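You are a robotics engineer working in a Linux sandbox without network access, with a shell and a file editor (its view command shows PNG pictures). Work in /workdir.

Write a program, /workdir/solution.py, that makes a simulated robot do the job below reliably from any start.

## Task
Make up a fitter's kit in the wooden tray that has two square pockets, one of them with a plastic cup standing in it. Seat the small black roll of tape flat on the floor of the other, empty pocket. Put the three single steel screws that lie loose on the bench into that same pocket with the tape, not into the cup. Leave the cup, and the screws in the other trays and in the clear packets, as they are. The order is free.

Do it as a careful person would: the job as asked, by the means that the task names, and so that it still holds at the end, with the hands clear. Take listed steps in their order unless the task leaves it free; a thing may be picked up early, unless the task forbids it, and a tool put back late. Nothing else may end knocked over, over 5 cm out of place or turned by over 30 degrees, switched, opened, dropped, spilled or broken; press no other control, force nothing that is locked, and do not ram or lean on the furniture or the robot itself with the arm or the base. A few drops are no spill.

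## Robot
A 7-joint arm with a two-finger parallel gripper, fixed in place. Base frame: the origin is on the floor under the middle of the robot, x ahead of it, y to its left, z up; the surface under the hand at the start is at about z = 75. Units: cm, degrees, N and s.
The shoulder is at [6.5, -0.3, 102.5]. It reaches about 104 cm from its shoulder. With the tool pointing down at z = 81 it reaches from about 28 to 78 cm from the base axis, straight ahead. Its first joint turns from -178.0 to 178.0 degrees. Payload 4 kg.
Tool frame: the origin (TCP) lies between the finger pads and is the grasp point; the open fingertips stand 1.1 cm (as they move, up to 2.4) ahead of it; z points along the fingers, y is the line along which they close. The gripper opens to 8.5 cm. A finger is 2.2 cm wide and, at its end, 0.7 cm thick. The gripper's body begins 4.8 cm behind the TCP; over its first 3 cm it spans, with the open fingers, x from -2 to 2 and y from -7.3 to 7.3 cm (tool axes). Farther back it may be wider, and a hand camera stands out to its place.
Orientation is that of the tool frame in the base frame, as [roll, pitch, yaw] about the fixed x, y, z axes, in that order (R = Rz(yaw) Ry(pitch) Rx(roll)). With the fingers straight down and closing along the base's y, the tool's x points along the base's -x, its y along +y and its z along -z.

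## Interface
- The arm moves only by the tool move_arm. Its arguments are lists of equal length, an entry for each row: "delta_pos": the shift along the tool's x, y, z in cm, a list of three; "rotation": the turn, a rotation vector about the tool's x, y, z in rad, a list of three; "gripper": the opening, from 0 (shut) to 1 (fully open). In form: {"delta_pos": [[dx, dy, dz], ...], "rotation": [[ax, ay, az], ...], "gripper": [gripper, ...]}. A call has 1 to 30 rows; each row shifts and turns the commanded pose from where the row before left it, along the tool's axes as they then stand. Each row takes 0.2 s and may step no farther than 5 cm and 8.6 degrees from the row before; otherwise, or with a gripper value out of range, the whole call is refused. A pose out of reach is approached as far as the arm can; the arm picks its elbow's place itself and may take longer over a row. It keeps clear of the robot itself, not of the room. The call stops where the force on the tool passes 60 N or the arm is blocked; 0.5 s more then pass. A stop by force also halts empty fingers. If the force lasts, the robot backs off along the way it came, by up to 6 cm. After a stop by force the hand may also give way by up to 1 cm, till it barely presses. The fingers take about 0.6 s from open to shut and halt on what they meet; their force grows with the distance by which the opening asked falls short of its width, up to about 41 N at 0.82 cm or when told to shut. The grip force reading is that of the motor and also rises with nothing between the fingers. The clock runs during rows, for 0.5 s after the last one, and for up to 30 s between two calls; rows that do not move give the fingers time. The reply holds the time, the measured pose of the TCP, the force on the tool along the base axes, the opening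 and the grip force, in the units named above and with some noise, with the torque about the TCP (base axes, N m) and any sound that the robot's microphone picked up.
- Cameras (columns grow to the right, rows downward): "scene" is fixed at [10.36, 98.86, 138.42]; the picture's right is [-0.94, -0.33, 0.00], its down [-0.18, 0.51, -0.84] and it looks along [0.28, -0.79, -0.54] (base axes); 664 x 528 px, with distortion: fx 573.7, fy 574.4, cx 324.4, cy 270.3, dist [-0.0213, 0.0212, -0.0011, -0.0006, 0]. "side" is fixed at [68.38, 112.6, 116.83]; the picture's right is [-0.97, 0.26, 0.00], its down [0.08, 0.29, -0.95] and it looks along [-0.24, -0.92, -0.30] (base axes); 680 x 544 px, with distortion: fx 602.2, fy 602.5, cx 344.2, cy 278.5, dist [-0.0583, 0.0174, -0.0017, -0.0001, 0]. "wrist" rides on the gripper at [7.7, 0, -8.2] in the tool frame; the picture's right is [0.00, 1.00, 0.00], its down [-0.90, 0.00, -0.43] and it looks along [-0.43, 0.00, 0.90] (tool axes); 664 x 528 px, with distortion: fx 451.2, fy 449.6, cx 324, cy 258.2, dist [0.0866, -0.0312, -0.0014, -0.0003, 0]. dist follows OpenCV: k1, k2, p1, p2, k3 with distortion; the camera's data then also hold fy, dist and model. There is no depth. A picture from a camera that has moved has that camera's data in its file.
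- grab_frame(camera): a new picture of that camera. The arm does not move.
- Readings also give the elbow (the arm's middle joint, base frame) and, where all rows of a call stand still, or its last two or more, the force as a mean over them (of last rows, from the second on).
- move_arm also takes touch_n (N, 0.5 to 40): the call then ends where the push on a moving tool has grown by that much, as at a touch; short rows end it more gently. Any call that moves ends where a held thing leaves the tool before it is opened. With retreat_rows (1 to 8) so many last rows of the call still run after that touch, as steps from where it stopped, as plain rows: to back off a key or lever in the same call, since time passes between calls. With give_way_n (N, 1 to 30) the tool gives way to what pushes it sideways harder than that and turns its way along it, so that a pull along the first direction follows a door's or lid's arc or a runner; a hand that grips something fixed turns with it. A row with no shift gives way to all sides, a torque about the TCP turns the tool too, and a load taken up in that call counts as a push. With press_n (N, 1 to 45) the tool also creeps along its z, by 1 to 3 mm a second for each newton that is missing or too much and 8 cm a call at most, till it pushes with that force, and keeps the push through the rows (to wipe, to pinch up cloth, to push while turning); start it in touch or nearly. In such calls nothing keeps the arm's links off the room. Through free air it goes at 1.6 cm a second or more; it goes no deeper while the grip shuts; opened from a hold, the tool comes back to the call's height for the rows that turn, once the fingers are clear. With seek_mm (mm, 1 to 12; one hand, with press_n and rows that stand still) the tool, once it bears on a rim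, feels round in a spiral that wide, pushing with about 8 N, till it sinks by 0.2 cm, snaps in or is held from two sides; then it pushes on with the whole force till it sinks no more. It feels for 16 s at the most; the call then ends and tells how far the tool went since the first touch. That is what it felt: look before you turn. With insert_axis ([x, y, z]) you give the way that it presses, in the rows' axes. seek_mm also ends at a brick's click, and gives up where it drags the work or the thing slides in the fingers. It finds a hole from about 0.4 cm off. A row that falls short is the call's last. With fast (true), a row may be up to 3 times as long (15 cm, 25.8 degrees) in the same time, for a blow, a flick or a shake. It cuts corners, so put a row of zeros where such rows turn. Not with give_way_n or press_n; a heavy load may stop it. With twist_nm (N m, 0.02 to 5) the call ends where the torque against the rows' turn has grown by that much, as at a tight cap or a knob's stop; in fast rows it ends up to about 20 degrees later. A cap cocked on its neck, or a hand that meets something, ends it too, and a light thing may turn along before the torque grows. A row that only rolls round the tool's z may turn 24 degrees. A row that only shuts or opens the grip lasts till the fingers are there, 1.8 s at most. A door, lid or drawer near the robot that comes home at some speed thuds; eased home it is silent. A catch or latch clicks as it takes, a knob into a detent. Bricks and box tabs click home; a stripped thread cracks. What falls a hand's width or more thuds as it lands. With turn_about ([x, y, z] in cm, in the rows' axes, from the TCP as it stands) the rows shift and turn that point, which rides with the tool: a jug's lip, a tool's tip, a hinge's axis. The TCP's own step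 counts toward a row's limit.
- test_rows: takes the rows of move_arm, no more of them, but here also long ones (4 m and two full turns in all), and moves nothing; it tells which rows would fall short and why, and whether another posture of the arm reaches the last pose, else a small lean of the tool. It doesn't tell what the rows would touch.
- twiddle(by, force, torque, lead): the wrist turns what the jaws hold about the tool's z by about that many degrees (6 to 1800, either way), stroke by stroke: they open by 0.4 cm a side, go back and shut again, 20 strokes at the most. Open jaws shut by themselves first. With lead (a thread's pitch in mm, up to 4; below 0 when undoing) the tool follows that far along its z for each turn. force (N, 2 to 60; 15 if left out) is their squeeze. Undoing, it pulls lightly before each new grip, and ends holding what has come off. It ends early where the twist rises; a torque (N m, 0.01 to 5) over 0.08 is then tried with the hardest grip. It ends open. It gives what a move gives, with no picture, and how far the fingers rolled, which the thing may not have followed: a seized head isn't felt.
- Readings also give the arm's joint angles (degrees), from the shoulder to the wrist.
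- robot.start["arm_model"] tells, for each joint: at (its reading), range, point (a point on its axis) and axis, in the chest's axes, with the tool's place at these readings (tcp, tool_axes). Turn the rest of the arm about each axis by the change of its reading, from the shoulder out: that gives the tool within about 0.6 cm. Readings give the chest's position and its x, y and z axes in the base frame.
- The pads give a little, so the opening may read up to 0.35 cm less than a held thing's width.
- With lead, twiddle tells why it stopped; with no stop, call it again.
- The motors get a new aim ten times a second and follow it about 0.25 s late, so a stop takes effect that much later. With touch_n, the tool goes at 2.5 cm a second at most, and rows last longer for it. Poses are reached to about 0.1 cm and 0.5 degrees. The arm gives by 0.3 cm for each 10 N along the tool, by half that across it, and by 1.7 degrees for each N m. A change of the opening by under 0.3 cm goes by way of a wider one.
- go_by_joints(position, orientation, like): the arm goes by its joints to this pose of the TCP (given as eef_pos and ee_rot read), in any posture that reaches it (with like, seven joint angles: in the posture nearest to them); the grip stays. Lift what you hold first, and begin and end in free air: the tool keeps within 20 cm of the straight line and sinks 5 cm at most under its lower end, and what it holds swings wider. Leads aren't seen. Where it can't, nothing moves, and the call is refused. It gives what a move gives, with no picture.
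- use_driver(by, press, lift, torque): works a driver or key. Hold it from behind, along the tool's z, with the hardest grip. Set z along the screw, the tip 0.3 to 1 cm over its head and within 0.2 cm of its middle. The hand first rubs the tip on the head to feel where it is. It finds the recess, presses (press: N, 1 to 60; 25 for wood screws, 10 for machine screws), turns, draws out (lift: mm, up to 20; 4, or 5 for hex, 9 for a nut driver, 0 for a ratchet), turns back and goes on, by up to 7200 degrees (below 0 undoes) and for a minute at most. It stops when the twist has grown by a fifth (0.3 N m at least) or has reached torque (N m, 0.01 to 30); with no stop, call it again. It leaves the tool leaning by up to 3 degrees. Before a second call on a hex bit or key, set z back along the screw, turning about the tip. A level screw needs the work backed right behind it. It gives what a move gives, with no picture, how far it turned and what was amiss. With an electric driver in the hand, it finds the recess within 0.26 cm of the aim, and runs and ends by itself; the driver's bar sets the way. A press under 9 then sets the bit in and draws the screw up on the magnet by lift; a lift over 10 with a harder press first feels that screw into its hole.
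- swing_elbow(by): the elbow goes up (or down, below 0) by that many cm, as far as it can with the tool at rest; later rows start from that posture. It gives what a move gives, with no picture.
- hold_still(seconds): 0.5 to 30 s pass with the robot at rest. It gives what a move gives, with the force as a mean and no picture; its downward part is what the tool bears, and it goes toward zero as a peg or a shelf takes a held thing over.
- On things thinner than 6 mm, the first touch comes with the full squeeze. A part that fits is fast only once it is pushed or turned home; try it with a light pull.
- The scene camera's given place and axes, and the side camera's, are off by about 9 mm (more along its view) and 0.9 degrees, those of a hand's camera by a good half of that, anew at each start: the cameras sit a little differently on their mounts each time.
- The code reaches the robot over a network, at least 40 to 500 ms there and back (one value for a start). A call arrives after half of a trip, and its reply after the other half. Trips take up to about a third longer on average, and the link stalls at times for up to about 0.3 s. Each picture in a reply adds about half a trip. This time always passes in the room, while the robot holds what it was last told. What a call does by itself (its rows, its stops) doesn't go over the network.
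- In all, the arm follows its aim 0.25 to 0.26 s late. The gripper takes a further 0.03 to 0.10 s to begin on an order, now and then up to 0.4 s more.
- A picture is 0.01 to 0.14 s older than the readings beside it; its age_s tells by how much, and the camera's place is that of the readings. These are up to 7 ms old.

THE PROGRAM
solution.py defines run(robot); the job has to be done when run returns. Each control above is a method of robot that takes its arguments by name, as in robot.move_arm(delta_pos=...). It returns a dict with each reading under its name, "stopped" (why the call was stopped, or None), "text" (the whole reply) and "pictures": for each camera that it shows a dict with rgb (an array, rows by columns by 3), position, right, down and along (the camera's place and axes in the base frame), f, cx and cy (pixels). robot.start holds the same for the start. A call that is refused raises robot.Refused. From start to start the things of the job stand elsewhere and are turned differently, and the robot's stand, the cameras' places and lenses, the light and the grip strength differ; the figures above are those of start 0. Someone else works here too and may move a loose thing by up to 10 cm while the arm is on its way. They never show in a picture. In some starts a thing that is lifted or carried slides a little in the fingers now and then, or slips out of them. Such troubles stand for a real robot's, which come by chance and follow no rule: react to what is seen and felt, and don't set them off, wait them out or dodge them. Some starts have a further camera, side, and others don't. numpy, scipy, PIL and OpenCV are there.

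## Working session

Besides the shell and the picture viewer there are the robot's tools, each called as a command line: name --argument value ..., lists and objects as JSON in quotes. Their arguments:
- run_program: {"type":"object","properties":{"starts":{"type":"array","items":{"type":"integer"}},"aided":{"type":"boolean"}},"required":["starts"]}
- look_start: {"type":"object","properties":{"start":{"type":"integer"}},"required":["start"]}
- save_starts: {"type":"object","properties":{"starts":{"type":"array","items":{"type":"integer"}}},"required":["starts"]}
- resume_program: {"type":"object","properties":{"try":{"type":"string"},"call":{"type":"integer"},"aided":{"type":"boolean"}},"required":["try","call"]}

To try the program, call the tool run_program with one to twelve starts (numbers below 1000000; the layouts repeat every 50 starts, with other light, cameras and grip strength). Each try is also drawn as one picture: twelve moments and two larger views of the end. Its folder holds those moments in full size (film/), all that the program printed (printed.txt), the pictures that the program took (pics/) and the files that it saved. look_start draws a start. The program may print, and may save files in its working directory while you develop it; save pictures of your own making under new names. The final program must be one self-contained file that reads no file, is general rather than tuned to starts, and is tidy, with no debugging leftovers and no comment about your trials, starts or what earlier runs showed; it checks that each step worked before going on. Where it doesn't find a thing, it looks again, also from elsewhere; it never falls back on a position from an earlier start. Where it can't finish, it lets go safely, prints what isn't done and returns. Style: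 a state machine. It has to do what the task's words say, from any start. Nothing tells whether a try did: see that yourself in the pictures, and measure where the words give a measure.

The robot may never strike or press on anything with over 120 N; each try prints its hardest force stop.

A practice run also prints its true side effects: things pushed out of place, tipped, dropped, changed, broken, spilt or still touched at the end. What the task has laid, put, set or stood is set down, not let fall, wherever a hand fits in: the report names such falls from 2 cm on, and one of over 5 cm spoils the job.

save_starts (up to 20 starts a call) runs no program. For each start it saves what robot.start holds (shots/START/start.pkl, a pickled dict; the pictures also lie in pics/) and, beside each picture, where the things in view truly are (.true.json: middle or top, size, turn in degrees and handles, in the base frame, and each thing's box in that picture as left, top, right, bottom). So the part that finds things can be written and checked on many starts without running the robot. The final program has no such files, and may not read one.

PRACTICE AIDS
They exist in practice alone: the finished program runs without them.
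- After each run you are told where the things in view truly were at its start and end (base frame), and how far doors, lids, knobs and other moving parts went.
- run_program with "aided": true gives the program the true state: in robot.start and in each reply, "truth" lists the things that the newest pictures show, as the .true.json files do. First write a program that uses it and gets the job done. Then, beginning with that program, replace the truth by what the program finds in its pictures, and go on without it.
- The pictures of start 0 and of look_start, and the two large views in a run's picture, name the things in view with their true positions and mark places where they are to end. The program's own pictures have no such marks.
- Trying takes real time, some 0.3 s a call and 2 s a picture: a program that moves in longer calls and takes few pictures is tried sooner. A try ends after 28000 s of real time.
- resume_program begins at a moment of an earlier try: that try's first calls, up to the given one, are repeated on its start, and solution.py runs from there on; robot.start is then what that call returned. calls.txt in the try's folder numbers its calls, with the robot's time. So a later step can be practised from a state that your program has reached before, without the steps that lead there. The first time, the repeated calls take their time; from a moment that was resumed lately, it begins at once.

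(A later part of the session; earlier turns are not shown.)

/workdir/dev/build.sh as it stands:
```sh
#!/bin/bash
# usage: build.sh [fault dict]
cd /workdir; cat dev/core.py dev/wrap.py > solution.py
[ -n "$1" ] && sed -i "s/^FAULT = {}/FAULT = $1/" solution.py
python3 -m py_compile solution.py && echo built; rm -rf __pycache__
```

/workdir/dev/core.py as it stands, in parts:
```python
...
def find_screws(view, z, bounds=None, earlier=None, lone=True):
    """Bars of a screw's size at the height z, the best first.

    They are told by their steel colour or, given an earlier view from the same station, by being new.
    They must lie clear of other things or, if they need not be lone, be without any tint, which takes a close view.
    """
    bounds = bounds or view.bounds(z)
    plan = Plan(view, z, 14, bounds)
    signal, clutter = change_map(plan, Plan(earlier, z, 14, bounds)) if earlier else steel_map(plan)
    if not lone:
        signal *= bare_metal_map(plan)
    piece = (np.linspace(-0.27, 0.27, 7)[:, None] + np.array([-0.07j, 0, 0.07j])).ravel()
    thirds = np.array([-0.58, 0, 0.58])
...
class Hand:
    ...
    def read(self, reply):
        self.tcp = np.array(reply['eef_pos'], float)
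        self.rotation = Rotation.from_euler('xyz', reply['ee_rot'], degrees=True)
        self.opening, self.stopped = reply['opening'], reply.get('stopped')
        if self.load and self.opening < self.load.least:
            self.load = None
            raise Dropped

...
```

View /tmp/seq.png

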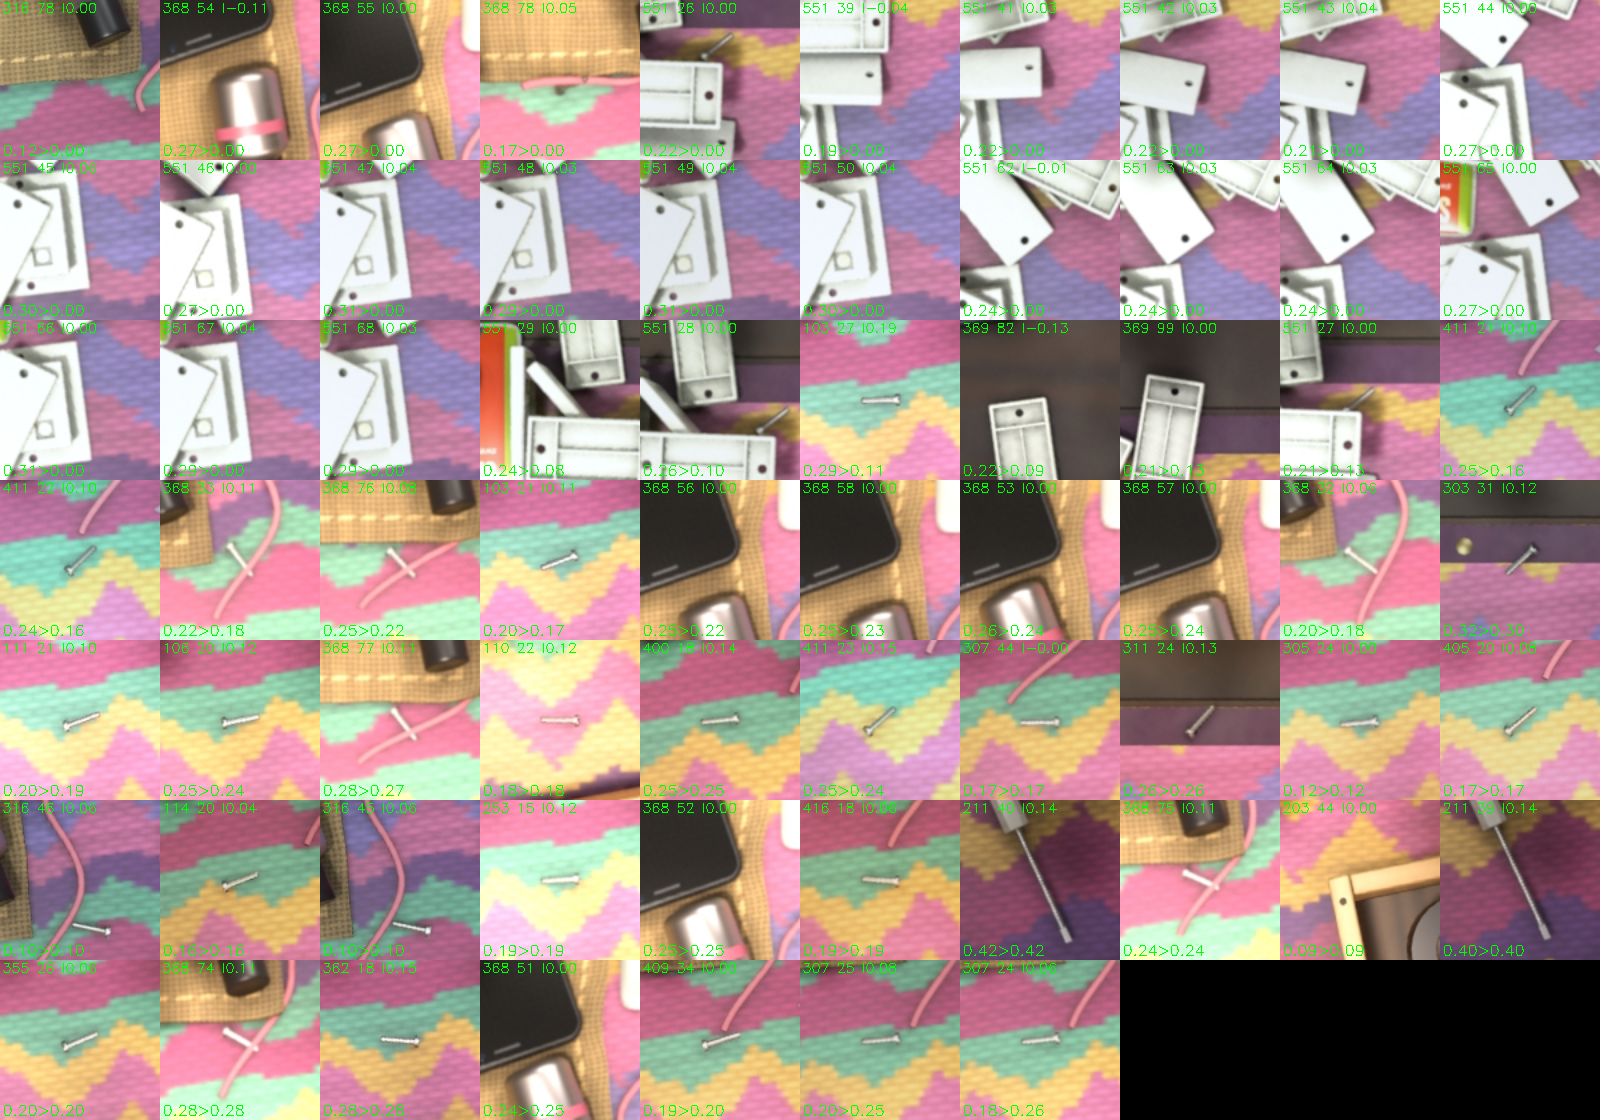

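```bash
cd /workdir; python3 - <<'EOF'
p='dev/core.py'; s=open(p).read()
a='''    They must lie clear of other things or, if they need not be lone, be without any tint, which takes a close view.'''
assert a in s
s=s.replace(a,'''    They must lie clear of other things or, if they need not be lone, look like bare metal, which takes a close view.''')
open(p,'w').write(s)
EOF
awk 'length>120' dev/core.py; bash dev/build.sh "dict(screw=1)"
```

```text
built
```

run_program --starts '[564,565,567,568,570,573,575,578]'

```text
start 564: the program ran to its end; ended at 319 s after 155 calls; force stops 0; side effects: none; picture: runs/036_start564/film.png
truly, at the start (base frame, cm): black insulating tape middle [50.1, 39.9, 76.0], turned 6.0 degrees; screw middle [42.9, 54.1, 75.2], turned 30.0 degrees; screw middle [50.0, 48.5, 75.2], turned 117.0 degrees; screw middle [30.1, 47.2, 75.2], turned -34.0 degrees; jute sacking middle [57.4, -14.4, 76.0], its own corners [[37.2, 8.5, 75.3], [46.9, -44.6, 75.2], [79.9, -38.6, 75.4], [69.6, 12.3, 75.4]], 70% lying open; black phone middle [54.9, 5.1, 75.9], turned -71.0 degrees; earbud case lid middle [44.9, 8.2, 77.4], turned to -0.0 degrees (shut 0.0, open 100.0); earbud case middle [44.9, 8.3, 76.0], turned -42.0 degrees; small oil bottle middle [65.3, 9.6, 76.5], turned 111.0 degrees; green bottle cap middle [54.1, 16.2, 76.2], turned -90.0 degrees; oil bottle cap middle [67.4, 10.5, 76.6], turned 111.0 degrees; fennel sachet middle [55.5, 16.1, 75.4], its own corners [[51.4, 19.6, 75.4], [51.4, 12.6, 75.4], [59.5, 12.6, 75.4], [59.5, 19.6, 75.4]], 100% lying open; blanking plate middle [55.6, 20.0, 76.5], turned -180.0 degrees; pink string middle [67.2, 14.1, 75.4]; blanking plate middle [50.4, 22.4, 76.8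], turned 180.0 degrees; blanking plate middle [56.8, 23.5, 78.2], turned -97.0 degrees
truly, at the end (base frame, cm): black insulating tape middle [84.9, 7.2, 76.6], turned -25.0 degrees; divided wooden tray near part top [86.4, 7.6, 75.7], turned 12.0 degrees; screw middle [87.9, 8.0, 75.9], turned -90.0 degrees; screw middle [88.9, 8.0, 75.9], turned 98.0 degrees; screw middle [88.4, 8.1, 75.9], turned -81.0 degrees; divided wooden tray middle [90.6, 8.4, 77.9], turned 12.0 degrees; plastic cup middle [95.3, 9.4, 79.5], turned -90.0 degrees; screw tray middle [84.8, 22.7, 77.9], turned -29.0 degrees; oil bottle cap middle [67.4, 10.5, 76.6], turned 111.0 degrees; clear wrapper middle [71.0, 19.4, 75.6], its own corners [[67.2, 19.5, 75.6], [71.6, 15.7, 76.4], [74.8, 19.1, 75.3], [70.3, 23.0, 76.2]], 100% lying open; small oil bottle middle [65.3, 9.6, 76.5], turned 111.0 degrees; pink string middle [67.2, 14.1, 75.4]; blanking plate middle [103.3, 12.4, 76.5], turned 32.0 degrees; blanking plate middle [105.5, 5.8, 76.1], turned 149.0 degrees; blanking plate middle [105.4, 10.3, 75.5], turned 8.0 degrees; piano switch rocker middle [77.5, 29.2, 76.6], turned to -0.0 degrees (shut 0.0, open 10.0)
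truly, parts that move: earbud case lid turns from 0 (shut) to 100 (open) degrees: -0 at the start, -0 to -0 on the way, -0 at the end; piano switch rocker turns from 0 (shut) to 10 (open) degrees: -0 at the start, -0 to -0 on the way, -0 at the end; piano switch rocker turns from 0 (shut) to 10 (open) degrees: 0 at the start, 0 to 0 on the way, 0 at the end; piano switch rocker turns from 0 (shut) to 10 (open) degrees: 0 at the start, 0 to 0 on the way, 0 at the end
V | i  T c a s k | i  p c FAULT@(43.80,55.59) DROP SEARCH | i  p c a s k | i  p c a s k | i  p c a s k | .

start 565: the program ran to its end; ended at 321 s after 147 calls; force stops 0; side effects: none; picture: runs/036_start565/film.png
truly, at the start (base frame, cm): black insulating tape middle [31.1, 55.2, 75.9], turned 95.0 degrees; screw middle [25.9, 60.6, 75.2], turned 139.0 degrees; screw middle [34.6, 32.5, 75.2], turned 76.0 degrees; screw middle [37.2, 49.0, 75.2], turned 76.0 degrees; spare phone middle [31.4, 23.2, 75.5], turned -82.0 degrees; blanking plate middle [45.4, 27.4, 76.8], turned 180.0 degrees; blanking plate middle [51.8, 28.5, 78.2], turned -97.0 degrees; earbud case lid middle [39.9, 13.2, 77.4], turned to -0.0 degrees (shut 0.0, open 100.0); blanking plate middle [50.3, 27.7, 76.6], turned 37.0 degrees; blanking plate middle [50.6, 25.0, 76.5], turned -180.0 degrees; earbud case middle [39.9, 13.4, 76.0], turned -42.0 degrees; green bottle cap middle [49.1, 21.2, 76.2], turned -90.0 degrees; blanking plate middle [54.2, 28.9, 76.4], turned -96.0 degrees; fennel sachet middle [50.5, 21.1, 75.4], its own corners [[46.4, 24.6, 75.4], [46.4, 17.6, 75.4], [54.5, 17.6, 75.4], [54.5, 24.6, 75.4]], 100% lying open; blanking plate middle [57.6, 26.1, 77.4], turned 152.0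 degrees; socket insert middle [57.1, 27.2, 76.0], turned 7.0 degrees
truly, at the end (base frame, cm): black insulating tape middle [80.1, 12.6, 76.6], turned 46.0 degrees; divided wooden tray near part top [81.4, 12.8, 75.7], turned 11.0 degrees; screw middle [83.2, 13.1, 75.9], turned 117.0 degrees; screw middle [84.0, 13.3, 75.9], turned 102.0 degrees; screw middle [84.5, 13.2, 75.9], turned 94.0 degrees; divided wooden tray middle [85.7, 13.6, 77.9], turned 11.0 degrees; plastic cup middle [90.4, 14.5, 79.5], turned -90.0 degrees; screw tray middle [79.8, 27.7, 77.9], turned -29.0 degrees; oil bottle cap middle [62.4, 15.5, 76.6], turned 111.0 degrees; clear wrapper middle [65.9, 24.4, 75.6], its own corners [[62.2, 24.5, 75.6], [66.6, 20.7, 76.4], [69.8, 24.1, 75.3], [65.3, 28.1, 76.2]], 100% lying open; blanking plate middle [98.3, 17.4, 76.5], turned 32.0 degrees; small oil bottle middle [60.3, 14.7, 76.5], turned 111.0 degrees; pink string middle [62.2, 19.1, 75.4]; blanking plate middle [100.5, 10.8, 76.1], turned 149.0 degrees; blanking plate middle [100.4, 15.3, 75.5], turned 8.0 degrees; piano switch rocker middle [72.5, 34.2, 76.6], turned to -0.0 degrees (shut 0.0, open 10.0)
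truly, parts that move: earbud case lid turns from 0 (shut) to 100 (open) degrees: -0 at the start, -0 to -0 on the way, -0 at the end; piano switch rocker turns from 0 (shut) to 10 (open) degrees: 0 at the start, 0 to 0 on the way, 0 at the end; piano switch rocker turns from 0 (shut) to 10 (open) degrees: 0 at the start, 0 to 0 on the way, 0 at the end; piano switch rocker turns from 0 (shut) to 10 (open) degrees: -0 at the start, -0 to -0 on the way, -0 at the end
V | i  T c a s k | i  p c FAULT@(41.13,54.25) DROP SEARCH | i  p c a s k | i  p c a s k | i  p c a s k | .

start 567: the program ran to its end; ended at 297 s after 158 calls; force stops 0; side effects: none; picture: runs/036_start567/film.png
truly, at the start (base frame, cm): black insulating tape middle [24.4, 50.2, 75.9], turned 132.0 degrees; screw middle [27.2, 33.7, 75.2], turned 148.0 degrees; screw middle [40.0, 69.0, 75.2], turned 146.0 degrees; screw middle [39.1, 32.9, 75.2], turned 113.0 degrees; earbud case lid middle [39.9, 13.2, 77.4], turned to -0.0 degrees (shut 0.0, open 100.0); black phone middle [49.9, 10.1, 75.9], turned -71.0 degrees; earbud case middle [39.9, 13.3, 76.0], turned -42.0 degrees; green bottle cap middle [49.1, 21.2, 76.2], turned -90.0 degrees; fennel sachet middle [50.5, 21.1, 75.4], its own corners [[46.4, 24.6, 75.4], [46.4, 17.6, 75.4], [54.5, 17.6, 75.4], [54.5, 24.6, 75.4]], 100% lying open; blanking plate middle [50.6, 25.0, 76.5], turned -180.0 degrees; small oil bottle middle [60.3, 14.6, 76.5], turned 111.0 degrees; blanking plate middle [51.8, 28.5, 78.2], turned -97.0 degrees; blanking plate middle [45.4, 27.4, 76.8], turned 180.0 degrees; blanking plate middle [50.3, 27.7, 76.6], turned 37.0 degrees; oil bottle cap middle [62.4, 15.5, 76.6], turned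 111.0 degrees; blanking plate middle [57.6, 26.1, 77.4], turned 152.0 degrees
truly, at the end (base frame, cm): black insulating tape middle [80.1, 12.7, 76.6], turned 74.0 degrees; divided wooden tray near part top [81.3, 13.0, 75.7], turned 10.0 degrees; screw middle [83.5, 13.5, 75.9], turned 107.0 degrees; screw middle [83.8, 13.5, 76.2], turned 102.0 degrees; screw middle [84.2, 13.3, 75.9], turned 96.0 degrees; divided wooden tray middle [85.6, 13.7, 77.9], turned 10.0 degrees; plastic cup middle [90.3, 14.6, 79.5], turned -91.0 degrees; screw tray middle [79.8, 27.7, 77.9], turned -29.0 degrees; oil bottle cap middle [62.4, 15.5, 76.6], turned 111.0 degrees; clear wrapper middle [66.0, 24.4, 75.6], its own corners [[62.2, 24.5, 75.6], [66.6, 20.7, 76.4], [69.8, 24.1, 75.3], [65.3, 28.0, 76.2]], 100% lying open; small oil bottle middle [60.3, 14.6, 76.5], turned 111.0 degrees; pink string middle [62.2, 19.1, 75.4]; blanking plate middle [98.3, 17.4, 76.5], turned 32.0 degrees; blanking plate middle [100.5, 10.8, 76.1], turned 149.0 degrees; blanking plate middle [100.4, 15.3, 75.5], turned 8.0 degrees; piano switch rocker middle [72.5, 34.2, 76.6], turned to -0.0 degrees (shut 0.0, open 10.0)
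truly, parts that move: earbud case lid turns from 0 (shut) to 100 (open) degrees: -0 at the start, -0 to -0 on the way, -0 at the end; piano switch rocker turns from 0 (shut) to 10 (open) degrees: 0 at the start, 0 to 0 on the way, 0 at the end; piano switch rocker turns from 0 (shut) to 10 (open) degrees: 0 at the start, 0 to 0 on the way, 0 at the end; piano switch rocker turns from 0 (shut) to 10 (open) degrees: -0 at the start, -0 to -0 on the way, -0 at the end; piano switch rocker turns from 0 (shut) to 10 (open) degrees: -0 at the start, -0 to -0 on the way, -0 at the end; piano switch rocker turns from 0 (shut) to 10 (open) degrees: -0 at the start, -0 to -0 on the way, -0 at the end; piano switch rocker turns from 0 (shut) to 10 (open) degrees: 0 at the start, 0 to 0 on the way, 0 at the end
V | i  T c a s k | i  p c FAULT@(47.30,40.91) DROP SEARCH | i  p c a s k | i  p c a s k | i  d i  p c a s k | .

start 568: the program ran to its end; ended at 324 s after 165 calls; force stops 0; side effects: none; picture: runs/036_start568/film.png
truly, at the start (base frame, cm): black insulating tape middle [30.4, 58.7, 75.9], turned 146.0 degrees; divided wooden tray near part top [86.5, 12.7, 75.7], turned 11.0 degrees; screw middle [37.4, 65.8, 75.2], turned -100.0 degrees; screw middle [36.2, 52.8, 75.2], turned -111.0 degrees; screw middle [32.1, 35.0, 75.2], turned -116.0 degrees; earbud case lid middle [44.9, 13.2, 77.4], turned to -0.0 degrees (shut 0.0, open 100.0); earbud case middle [44.9, 13.3, 76.0], turned -42.0 degrees; black phone middle [54.9, 10.1, 75.9], turned -71.0 degrees; jute sacking middle [57.4, -9.4, 76.0], its own corners [[37.2, 13.5, 75.3], [46.9, -39.6, 75.2], [79.9, -33.6, 75.4], [69.6, 17.3, 75.4]], 70% lying open; green bottle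 cap middle [54.1, 21.2, 76.2], turned -90.0 degrees; fennel sachet middle [55.5, 21.1, 75.4], its own corners [[51.4, 24.6, 75.4], [51.4, 17.6, 75.4], [59.5, 17.6, 75.4], [59.5, 24.6, 75.4]], 100% lying open; small oil bottle middle [65.3, 14.6, 76.5], turned 111.0 degrees; spare phone middle [36.4, 23.2, 75.5], turned -82.0 degrees; blanking plate middle [55.6, 25.0, 76.5], turned -180.0 degrees; blanking plate middle [50.4, 27.4, 76.8], turned 180.0 degrees; oil bottle cap middle [67.4, 15.5, 76.6], turned 111.0 degrees
truly, at the end (base frame, cm): black insulating tape middle [85.0, 12.5, 76.6], turned 88.0 degrees; divided wooden tray near part top [86.3, 12.8, 75.7], turned 11.0 degrees; screw middle [88.8, 13.2, 75.9], turned -83.0 degrees; screw middle [89.3, 13.4, 75.9], turned -76.0 degrees; screw middle [88.2, 13.2, 75.9], turned -90.0 degrees; divided wooden tray middle [90.6, 13.6, 77.9], turned 11.0 degrees; plastic cup middle [95.3, 14.5, 79.5], turned -90.0 degrees; screw tray middle [84.8, 27.7, 77.9], turned -29.0 degrees; oil bottle cap middle [67.4, 15.5, 76.6], turned 111.0 degrees; clear wrapper middle [71.0, 24.4, 75.6], its own corners [[67.2, 24.5, 75.6], [71.6, 20.7, 76.4], [74.8, 24.1, 75.3], [70.3, 28.0, 76.2]], 100% lying open; blanking plate middle [103.3, 17.4, 76.5], turned 32.0 degrees; small oil bottle middle [65.3, 14.6, 76.5], turned 111.0 degrees; pink string middle [67.2, 19.1, 75.4]; blanking plate middle [105.5, 10.8, 76.1], turned 149.0 degrees; blanking plate middle [105.4, 15.3, 75.5], turned 8.0 degrees; blanking plate middle [107.4, 13.2, 76.5], turned -32.0 degrees
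truly, parts that move: earbud case lid turns from 0 (shut) to 100 (open) degrees: -0 at the start, -0 to -0 on the way, -0 at the end; piano switch rocker turns from 0 (shut) to 10 (open) degrees: -0 at the start, -0 to -0 on the way, 0 at the end; piano switch rocker turns from 0 (shut) to 10 (open) degrees: 0 at the start, 0 to 0 on the way, 0 at the end; piano switch rocker turns from 0 (shut) to 10 (open) degrees: 0 at the start, 0 to 0 on the way, 0 at the end; piano switch rocker turns from 0 (shut) to 10 (open) degrees: 0 at the start, 0 to 0 on the way, 0 at the end
V | i  T c a s k | i  p c FAULT@(38.42,56.28) DROP SEARCH | i  p c a s k | i  p c a s k | i  d i  p c a s k | .

start 570: the program ran to its end; ended at 322 s after 147 calls; force stops 0; side effects: none; picture: runs/036_start570/film.png
truly, at the start (base frame, cm): black insulating tape middle [31.2, 34.5, 75.9], turned -174.0 degrees; divided wooden tray near part top [81.5, 12.7, 75.7], turned 11.0 degrees; screw middle [35.6, 59.2, 75.2], turned 82.0 degrees; screw middle [33.5, 47.0, 75.2], turned -17.0 degrees; screw middle [30.3, 45.6, 75.2], turned 137.0 degrees; jute sacking middle [52.4, -9.4, 76.0], its own corners [[32.2, 13.5, 75.3], [41.9, -39.6, 75.2], [74.9, -33.6, 75.4], [64.6, 17.3, 75.4]], 70% lying open; black phone middle [49.9, 10.1, 75.9], turned -71.0 degrees; earbud case lid middle [39.9, 13.2, 77.4], turned to -0.0 degrees (shut 0.0, open 100.0); earbud case middle [39.9, 13.3, 76.0], turned -42.0 degrees; small oil bottle middle [60.3, 14.6, 76.5], turned 111.0 degrees; oil bottle cap middle [62.4, 15.5, 76.6], turned 111.0 degrees; green bottle cap middle [49.1, 21.2, 76.2], turned -90.0 degrees; fennel sachet middle [50.5, 21.1, 75.4], its own corners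 [[46.4, 24.6, 75.4], [46.4, 17.6, 75.4], [54.5, 17.6, 75.4], [54.5, 24.6, 75.4]], 100% lying open
truly, at the end (base frame, cm): black insulating tape middle [80.0, 12.4, 76.6], turned 144.0 degrees; divided wooden tray near part top [81.4, 12.7, 75.7], turned 11.0 degrees; screw middle [84.1, 13.1, 75.9], turned -68.0 degrees; screw middle [83.0, 12.9, 75.9], turned -80.0 degrees; screw middle [83.5, 13.1, 75.9], turned 103.0 degrees; divided wooden tray middle [85.7, 13.6, 77.9], turned 11.0 degrees; plastic cup middle [90.3, 14.5, 79.5], turned -90.0 degrees; screw tray middle [79.8, 27.7, 77.9], turned -29.0 degrees; oil bottle cap middle [62.4, 15.5, 76.6], turned 111.0 degrees; clear wrapper middle [66.0, 24.4, 75.6], its own corners [[62.2, 24.5, 75.6], [66.6, 20.7, 76.4], [69.8, 24.1, 75.3], [65.3, 28.0, 76.2]], 100% lying open; small oil bottle middle [60.3, 14.6, 76.5], turned 111.0 degrees; pink string middle [62.2, 19.1, 75.4]; blanking plate middle [98.3, 17.4, 76.5], turned 32.0 degrees; blanking plate middle [100.5, 10.8, 76.1], turned 149.0 degrees; blanking plate middle [100.4, 15.3, 75.5], turned 8.0 degrees; piano switch rocker middle [72.5, 34.2, 76.6], turned to -0.0 degrees (shut 0.0, open 10.0)
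truly, parts that move: earbud case lid turns from 0 (shut) to 100 (open) degrees: -0 at the start, -0 to -0 on the way, -0 at the end; piano switch rocker turns from 0 (shut) to 10 (open) degrees: 0 at the start, 0 to 0 on the way, -0 at the end
V | i  T c a s k | i  p c FAULT@(35.31,58.11) DROP SEARCH | i  p c a s k | i  p c a s k | i  p c a s k | .

start 573: the program ran to its end; ended at 357 s after 167 calls; force stops 0; side effects: none; picture: runs/036_start573/film.png
truly, at the start (base frame, cm): black insulating tape middle [24.5, 53.0, 75.9], turned -73.0 degrees; screw middle [35.1, 70.6, 75.2], turned -179.0 degrees; screw middle [41.5, 50.9, 75.2], turned 19.0 degrees; screw middle [41.4, 48.5, 75.2], turned 160.0 degrees; green bottle cap middle [49.1, 26.2, 76.2], turned -90.0 degrees; blanking plate middle [51.8, 33.5, 78.2], turned -97.0 degrees; earbud case lid middle [39.9, 18.2, 77.4], turned to -0.0 degrees (shut 0.0, open 100.0); blanking plate middle [50.6, 30.0, 76.5], turned -180.0 degrees; blanking plate middle [45.4, 32.4, 76.8], turned 180.0 degrees; fennel sachet middle [50.5, 26.1, 75.4], its own corners [[46.4, 29.6, 75.4], [46.4, 22.6, 75.4], [54.5, 22.6, 75.4], [54.5, 29.6, 75.4]], 100% lying open; blanking plate middle [50.3, 32.7, 76.6], turned 37.0 degrees; blanking plate middle [57.6, 31.1, 77.4], turned 152.0 degrees; earbud case middle [39.9, 18.3, 76.0], turned -42.0 degrees; black phone middle [49.9, 15.1, 75.9], turned -71.0 degrees; blanking plate middle [54.2, 33.9, 76.4], turned -97.0 degrees; small oil bottle middle [60.3, 19.6, 76.5], turned 111.0 degrees
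truly, at the end (base frame, cm): black insulating tape middle [80.2, 17.3, 76.6], turned -96.0 degrees; divided wooden tray near part top [81.5, 17.6, 75.7], turned 12.0 degrees; screw middle [84.7, 18.2, 75.9], turned 96.0 degrees; screw middle [84.0, 18.0, 75.9], turned -78.0 degrees; screw middle [83.3, 17.9, 75.9], turned 104.0 degrees; divided wooden tray middle [85.8, 18.5, 77.9], turned 12.0 degrees; plastic cup middle [90.4, 19.5, 79.5], turned -90.0 degrees; screw tray middle [79.8, 32.7, 77.9], turned -29.0 degrees; oil bottle cap middle [62.4, 20.5, 76.6], turned 111.0 degrees; clear wrapper middle [66.0, 29.4, 75.6], its own corners [[62.2, 29.5, 75.6], [66.6, 25.7, 76.4], [69.8, 29.1, 75.3], [65.3, 33.0, 76.2]], 100% lying open; blanking plate middle [98.3, 22.4, 76.5], turned 32.0 degrees; small oil bottle middle [60.3, 19.6, 76.5], turned 111.0 degrees; pink string middle [62.2, 24.1, 75.4]; blanking plate middle [100.5, 15.8, 76.1], turned 149.0 degrees; blanking plate middle [100.4, 20.3, 75.5], turned 8.0 degrees; piano switch rocker middle [72.5, 39.2, 76.6], turned to -0.0 degrees (shut 0.0, open 10.0)
truly, parts that move: earbud case lid turns from 0 (shut) to 100 (open) degrees: -0 at the start, -0 to -0 on the way, -0 at the end; piano switch rocker turns from 0 (shut) to 10 (open) degrees: 0 at the start, 0 to 0 on the way, -0 at the end
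V | i  T i i  T c a s k | i  d i  p c FAULT@(31.81,61.74) DROP SEARCH | i  p c a s k | i  p c a s k | i  p c a s k | .

start 575: the program ran to its end; ended at 322 s after 167 calls; force stops 0; side effects: none; picture: runs/036_start575/film.png
truly, at the start (base frame, cm): black insulating tape middle [29.9, 47.1, 75.9], turned 14.0 degrees; divided wooden tray near part top [81.5, 17.7, 75.7], turned 11.0 degrees; screw middle [39.5, 71.0, 75.2], turned 52.0 degrees; screw middle [31.3, 72.3, 75.2], turned 116.0 degrees; screw middle [28.6, 35.4, 75.2], turned 26.0 degrees; spare phone middle [31.4, 28.2, 75.5], turned -82.0 degrees
truly, at the end (base frame, cm): black insulating tape middle [80.1, 17.7, 76.6], turned -37.0 degrees; divided wooden tray near part top [81.4, 17.9, 75.7], turned 11.0 degrees; screw middle [84.2, 18.7, 75.9], turned -73.0 degrees; screw middle [84.8, 18.6, 75.9], turned -67.0 degrees; screw middle [83.8, 18.5, 75.9], turned -80.0 degrees; divided wooden tray middle [85.7, 18.7, 77.9], turned 11.0 degrees; plastic cup middle [90.4, 19.7, 79.5], turned -91.0 degrees; screw tray middle [79.8, 32.7, 77.9], turned -29.0 degrees; oil bottle cap middle [62.4, 20.5, 76.6], turned 111.0 degrees; clear wrapper middle [66.0, 29.4, 75.6], its own corners [[62.2, 29.5, 75.6], [66.6, 25.7, 76.4], [69.8, 29.1, 75.3], [65.3, 33.0, 76.2]], 100% lying open; blanking plate middle [98.3, 22.4, 76.5], turned 32.0 degrees; pink string middle [62.2, 24.1, 75.4]; small oil bottle middle [60.3, 19.6, 76.5], turned 111.0 degrees; blanking plate middle [100.5, 15.8, 76.1], turned 149.0 degrees; blanking plate middle [100.4, 20.3, 75.5], turned 8.0 degrees; piano switch rocker middle [72.5, 39.2, 76.6], turned to -0.0 degrees (shut 0.0,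 open 10.0)
truly, parts that move: piano switch rocker turns from 0 (shut) to 10 (open) degrees: 0 at the start, 0 to 0 on the way, -0 at the end; earbud case lid turns from 0 (shut) to 100 (open) degrees: -0 at the start, -0 to -0 on the way, -0 at the end; piano switch rocker turns from 0 (shut) to 10 (open) degrees: 0 at the start, 0 to 0 on the way, 0 at the end; piano switch rocker turns from 0 (shut) to 10 (open) degrees: 0 at the start, 0 to 0 on the way, 0 at the end; piano switch rocker turns from 0 (shut) to 10 (open) degrees: 0 at the start, 0 to 0 on the way, 0 at the end
V | i  T c a s k | i  d i  p c FAULT@(28.88,64.27) DROP SEARCH | i  p c a s k | i  p c a s k | i  d i  p c a s k | .

start 578: the program ran to its end; ended at 283 s after 147 calls; force stops 0; side effects: none; picture: runs/036_start578/film.png
truly, at the start (base frame, cm): black insulating tape middle [33.8, 32.8, 75.9], turned 165.0 degrees; screw middle [45.0, 52.0, 75.2], turned -52.0 degrees; screw middle [34.6, 37.5, 75.2], turned 156.0 degrees; screw middle [37.5, 41.9, 75.2], turned 113.0 degrees; spare phone middle [31.4, 23.2, 75.5], turned -82.0 degrees; blanking plate middle [45.4, 27.4, 76.8], turned 180.0 degrees; blanking plate middle [51.8, 28.5, 78.2], turned -97.0 degrees; blanking plate middle [50.3, 27.7, 76.6], turned 37.0 degrees; earbud case lid middle [39.9, 13.2, 77.4], turned to -0.0 degrees (shut 0.0, open 100.0); blanking plate middle [50.6, 25.0, 76.5], turned -180.0 degrees; green bottle cap middle [49.1, 21.2, 76.2], turned -90.0 degrees; earbud case middle [39.9, 13.4, 76.0], turned -42.0 degrees; blanking plate middle [54.2, 28.9, 76.4], turned -96.0 degrees; fennel sachet middle [50.5, 21.1, 75.4], its own corners [[46.4, 24.6, 75.4],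 [46.4, 17.6, 75.4], [54.5, 17.6, 75.4], [54.5, 24.6, 75.4]], 100% lying open; blanking plate middle [57.6, 26.1, 77.4], turned 152.0 degrees; socket insert middle [57.1, 27.2, 76.0], turned 7.0 degrees
truly, at the end (base frame, cm): black insulating tape middle [80.2, 12.3, 76.6], turned 126.0 degrees; divided wooden tray near part top [81.6, 12.6, 75.7], turned 12.0 degrees; screw middle [85.1, 13.4, 75.9], turned -63.0 degrees; screw middle [83.2, 12.7, 75.9], turned 127.0 degrees; screw middle [84.2, 12.6, 75.9], turned 107.0 degrees; divided wooden tray middle [85.8, 13.5, 77.9], turned 12.0 degrees; plastic cup middle [90.5, 14.4, 79.5], turned -89.0 degrees; screw tray middle [79.8, 27.7, 77.9], turned -29.0 degrees; oil bottle cap middle [62.4, 15.5, 76.6], turned 111.0 degrees; clear wrapper middle [65.9, 24.4, 75.6], its own corners [[62.2, 24.5, 75.6], [66.6, 20.7, 76.4], [69.8, 24.1, 75.3], [65.3, 28.1, 76.2]], 100% lying open; small oil bottle middle [60.3, 14.7, 76.5], turned 111.0 degrees; blanking plate middle [98.3, 17.4, 76.5], turned 32.0 degrees; pink string middle [62.2, 19.1, 75.4]; blanking plate middle [100.5, 10.8, 76.1], turned 149.0 degrees; blanking plate middle [100.4, 15.3, 75.5], turned 8.0 degrees; piano switch rocker middle [72.5, 34.2, 76.6], turned to -0.0 degrees (shut 0.0, open 10.0)
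truly, parts that move: earbud case lid turns from 0 (shut) to 100 (open) degrees: -0 at the start, -0 to -0 on the way, -0 at the end; piano switch rocker turns from 0 (shut) to 10 (open) degrees: 0 at the start, 0 to 0 on the way, 0 at the end; piano switch rocker turns from 0 (shut) to 10 (open) degrees: 0 at the start, 0 to 0 on the way, 0 at the end; piano switch rocker turns from 0 (shut) to 10 (open) degrees: -0 at the start, -0 to -0 on the way, -0 at the end; piano switch rocker turns from 0 (shut) to 10 (open) degrees: -0 at the start, -0 to -0 on the way, -0 at the end
V | i  T c a s k | i  p c FAULT@(58.74,37.42) DROP SEARCH | i  p c a s k | i  p c a s k | i  p c a s k | .
```

```bash
cd /workdir; bash dev/build.sh "dict(late=1)"
```

```text
built
```

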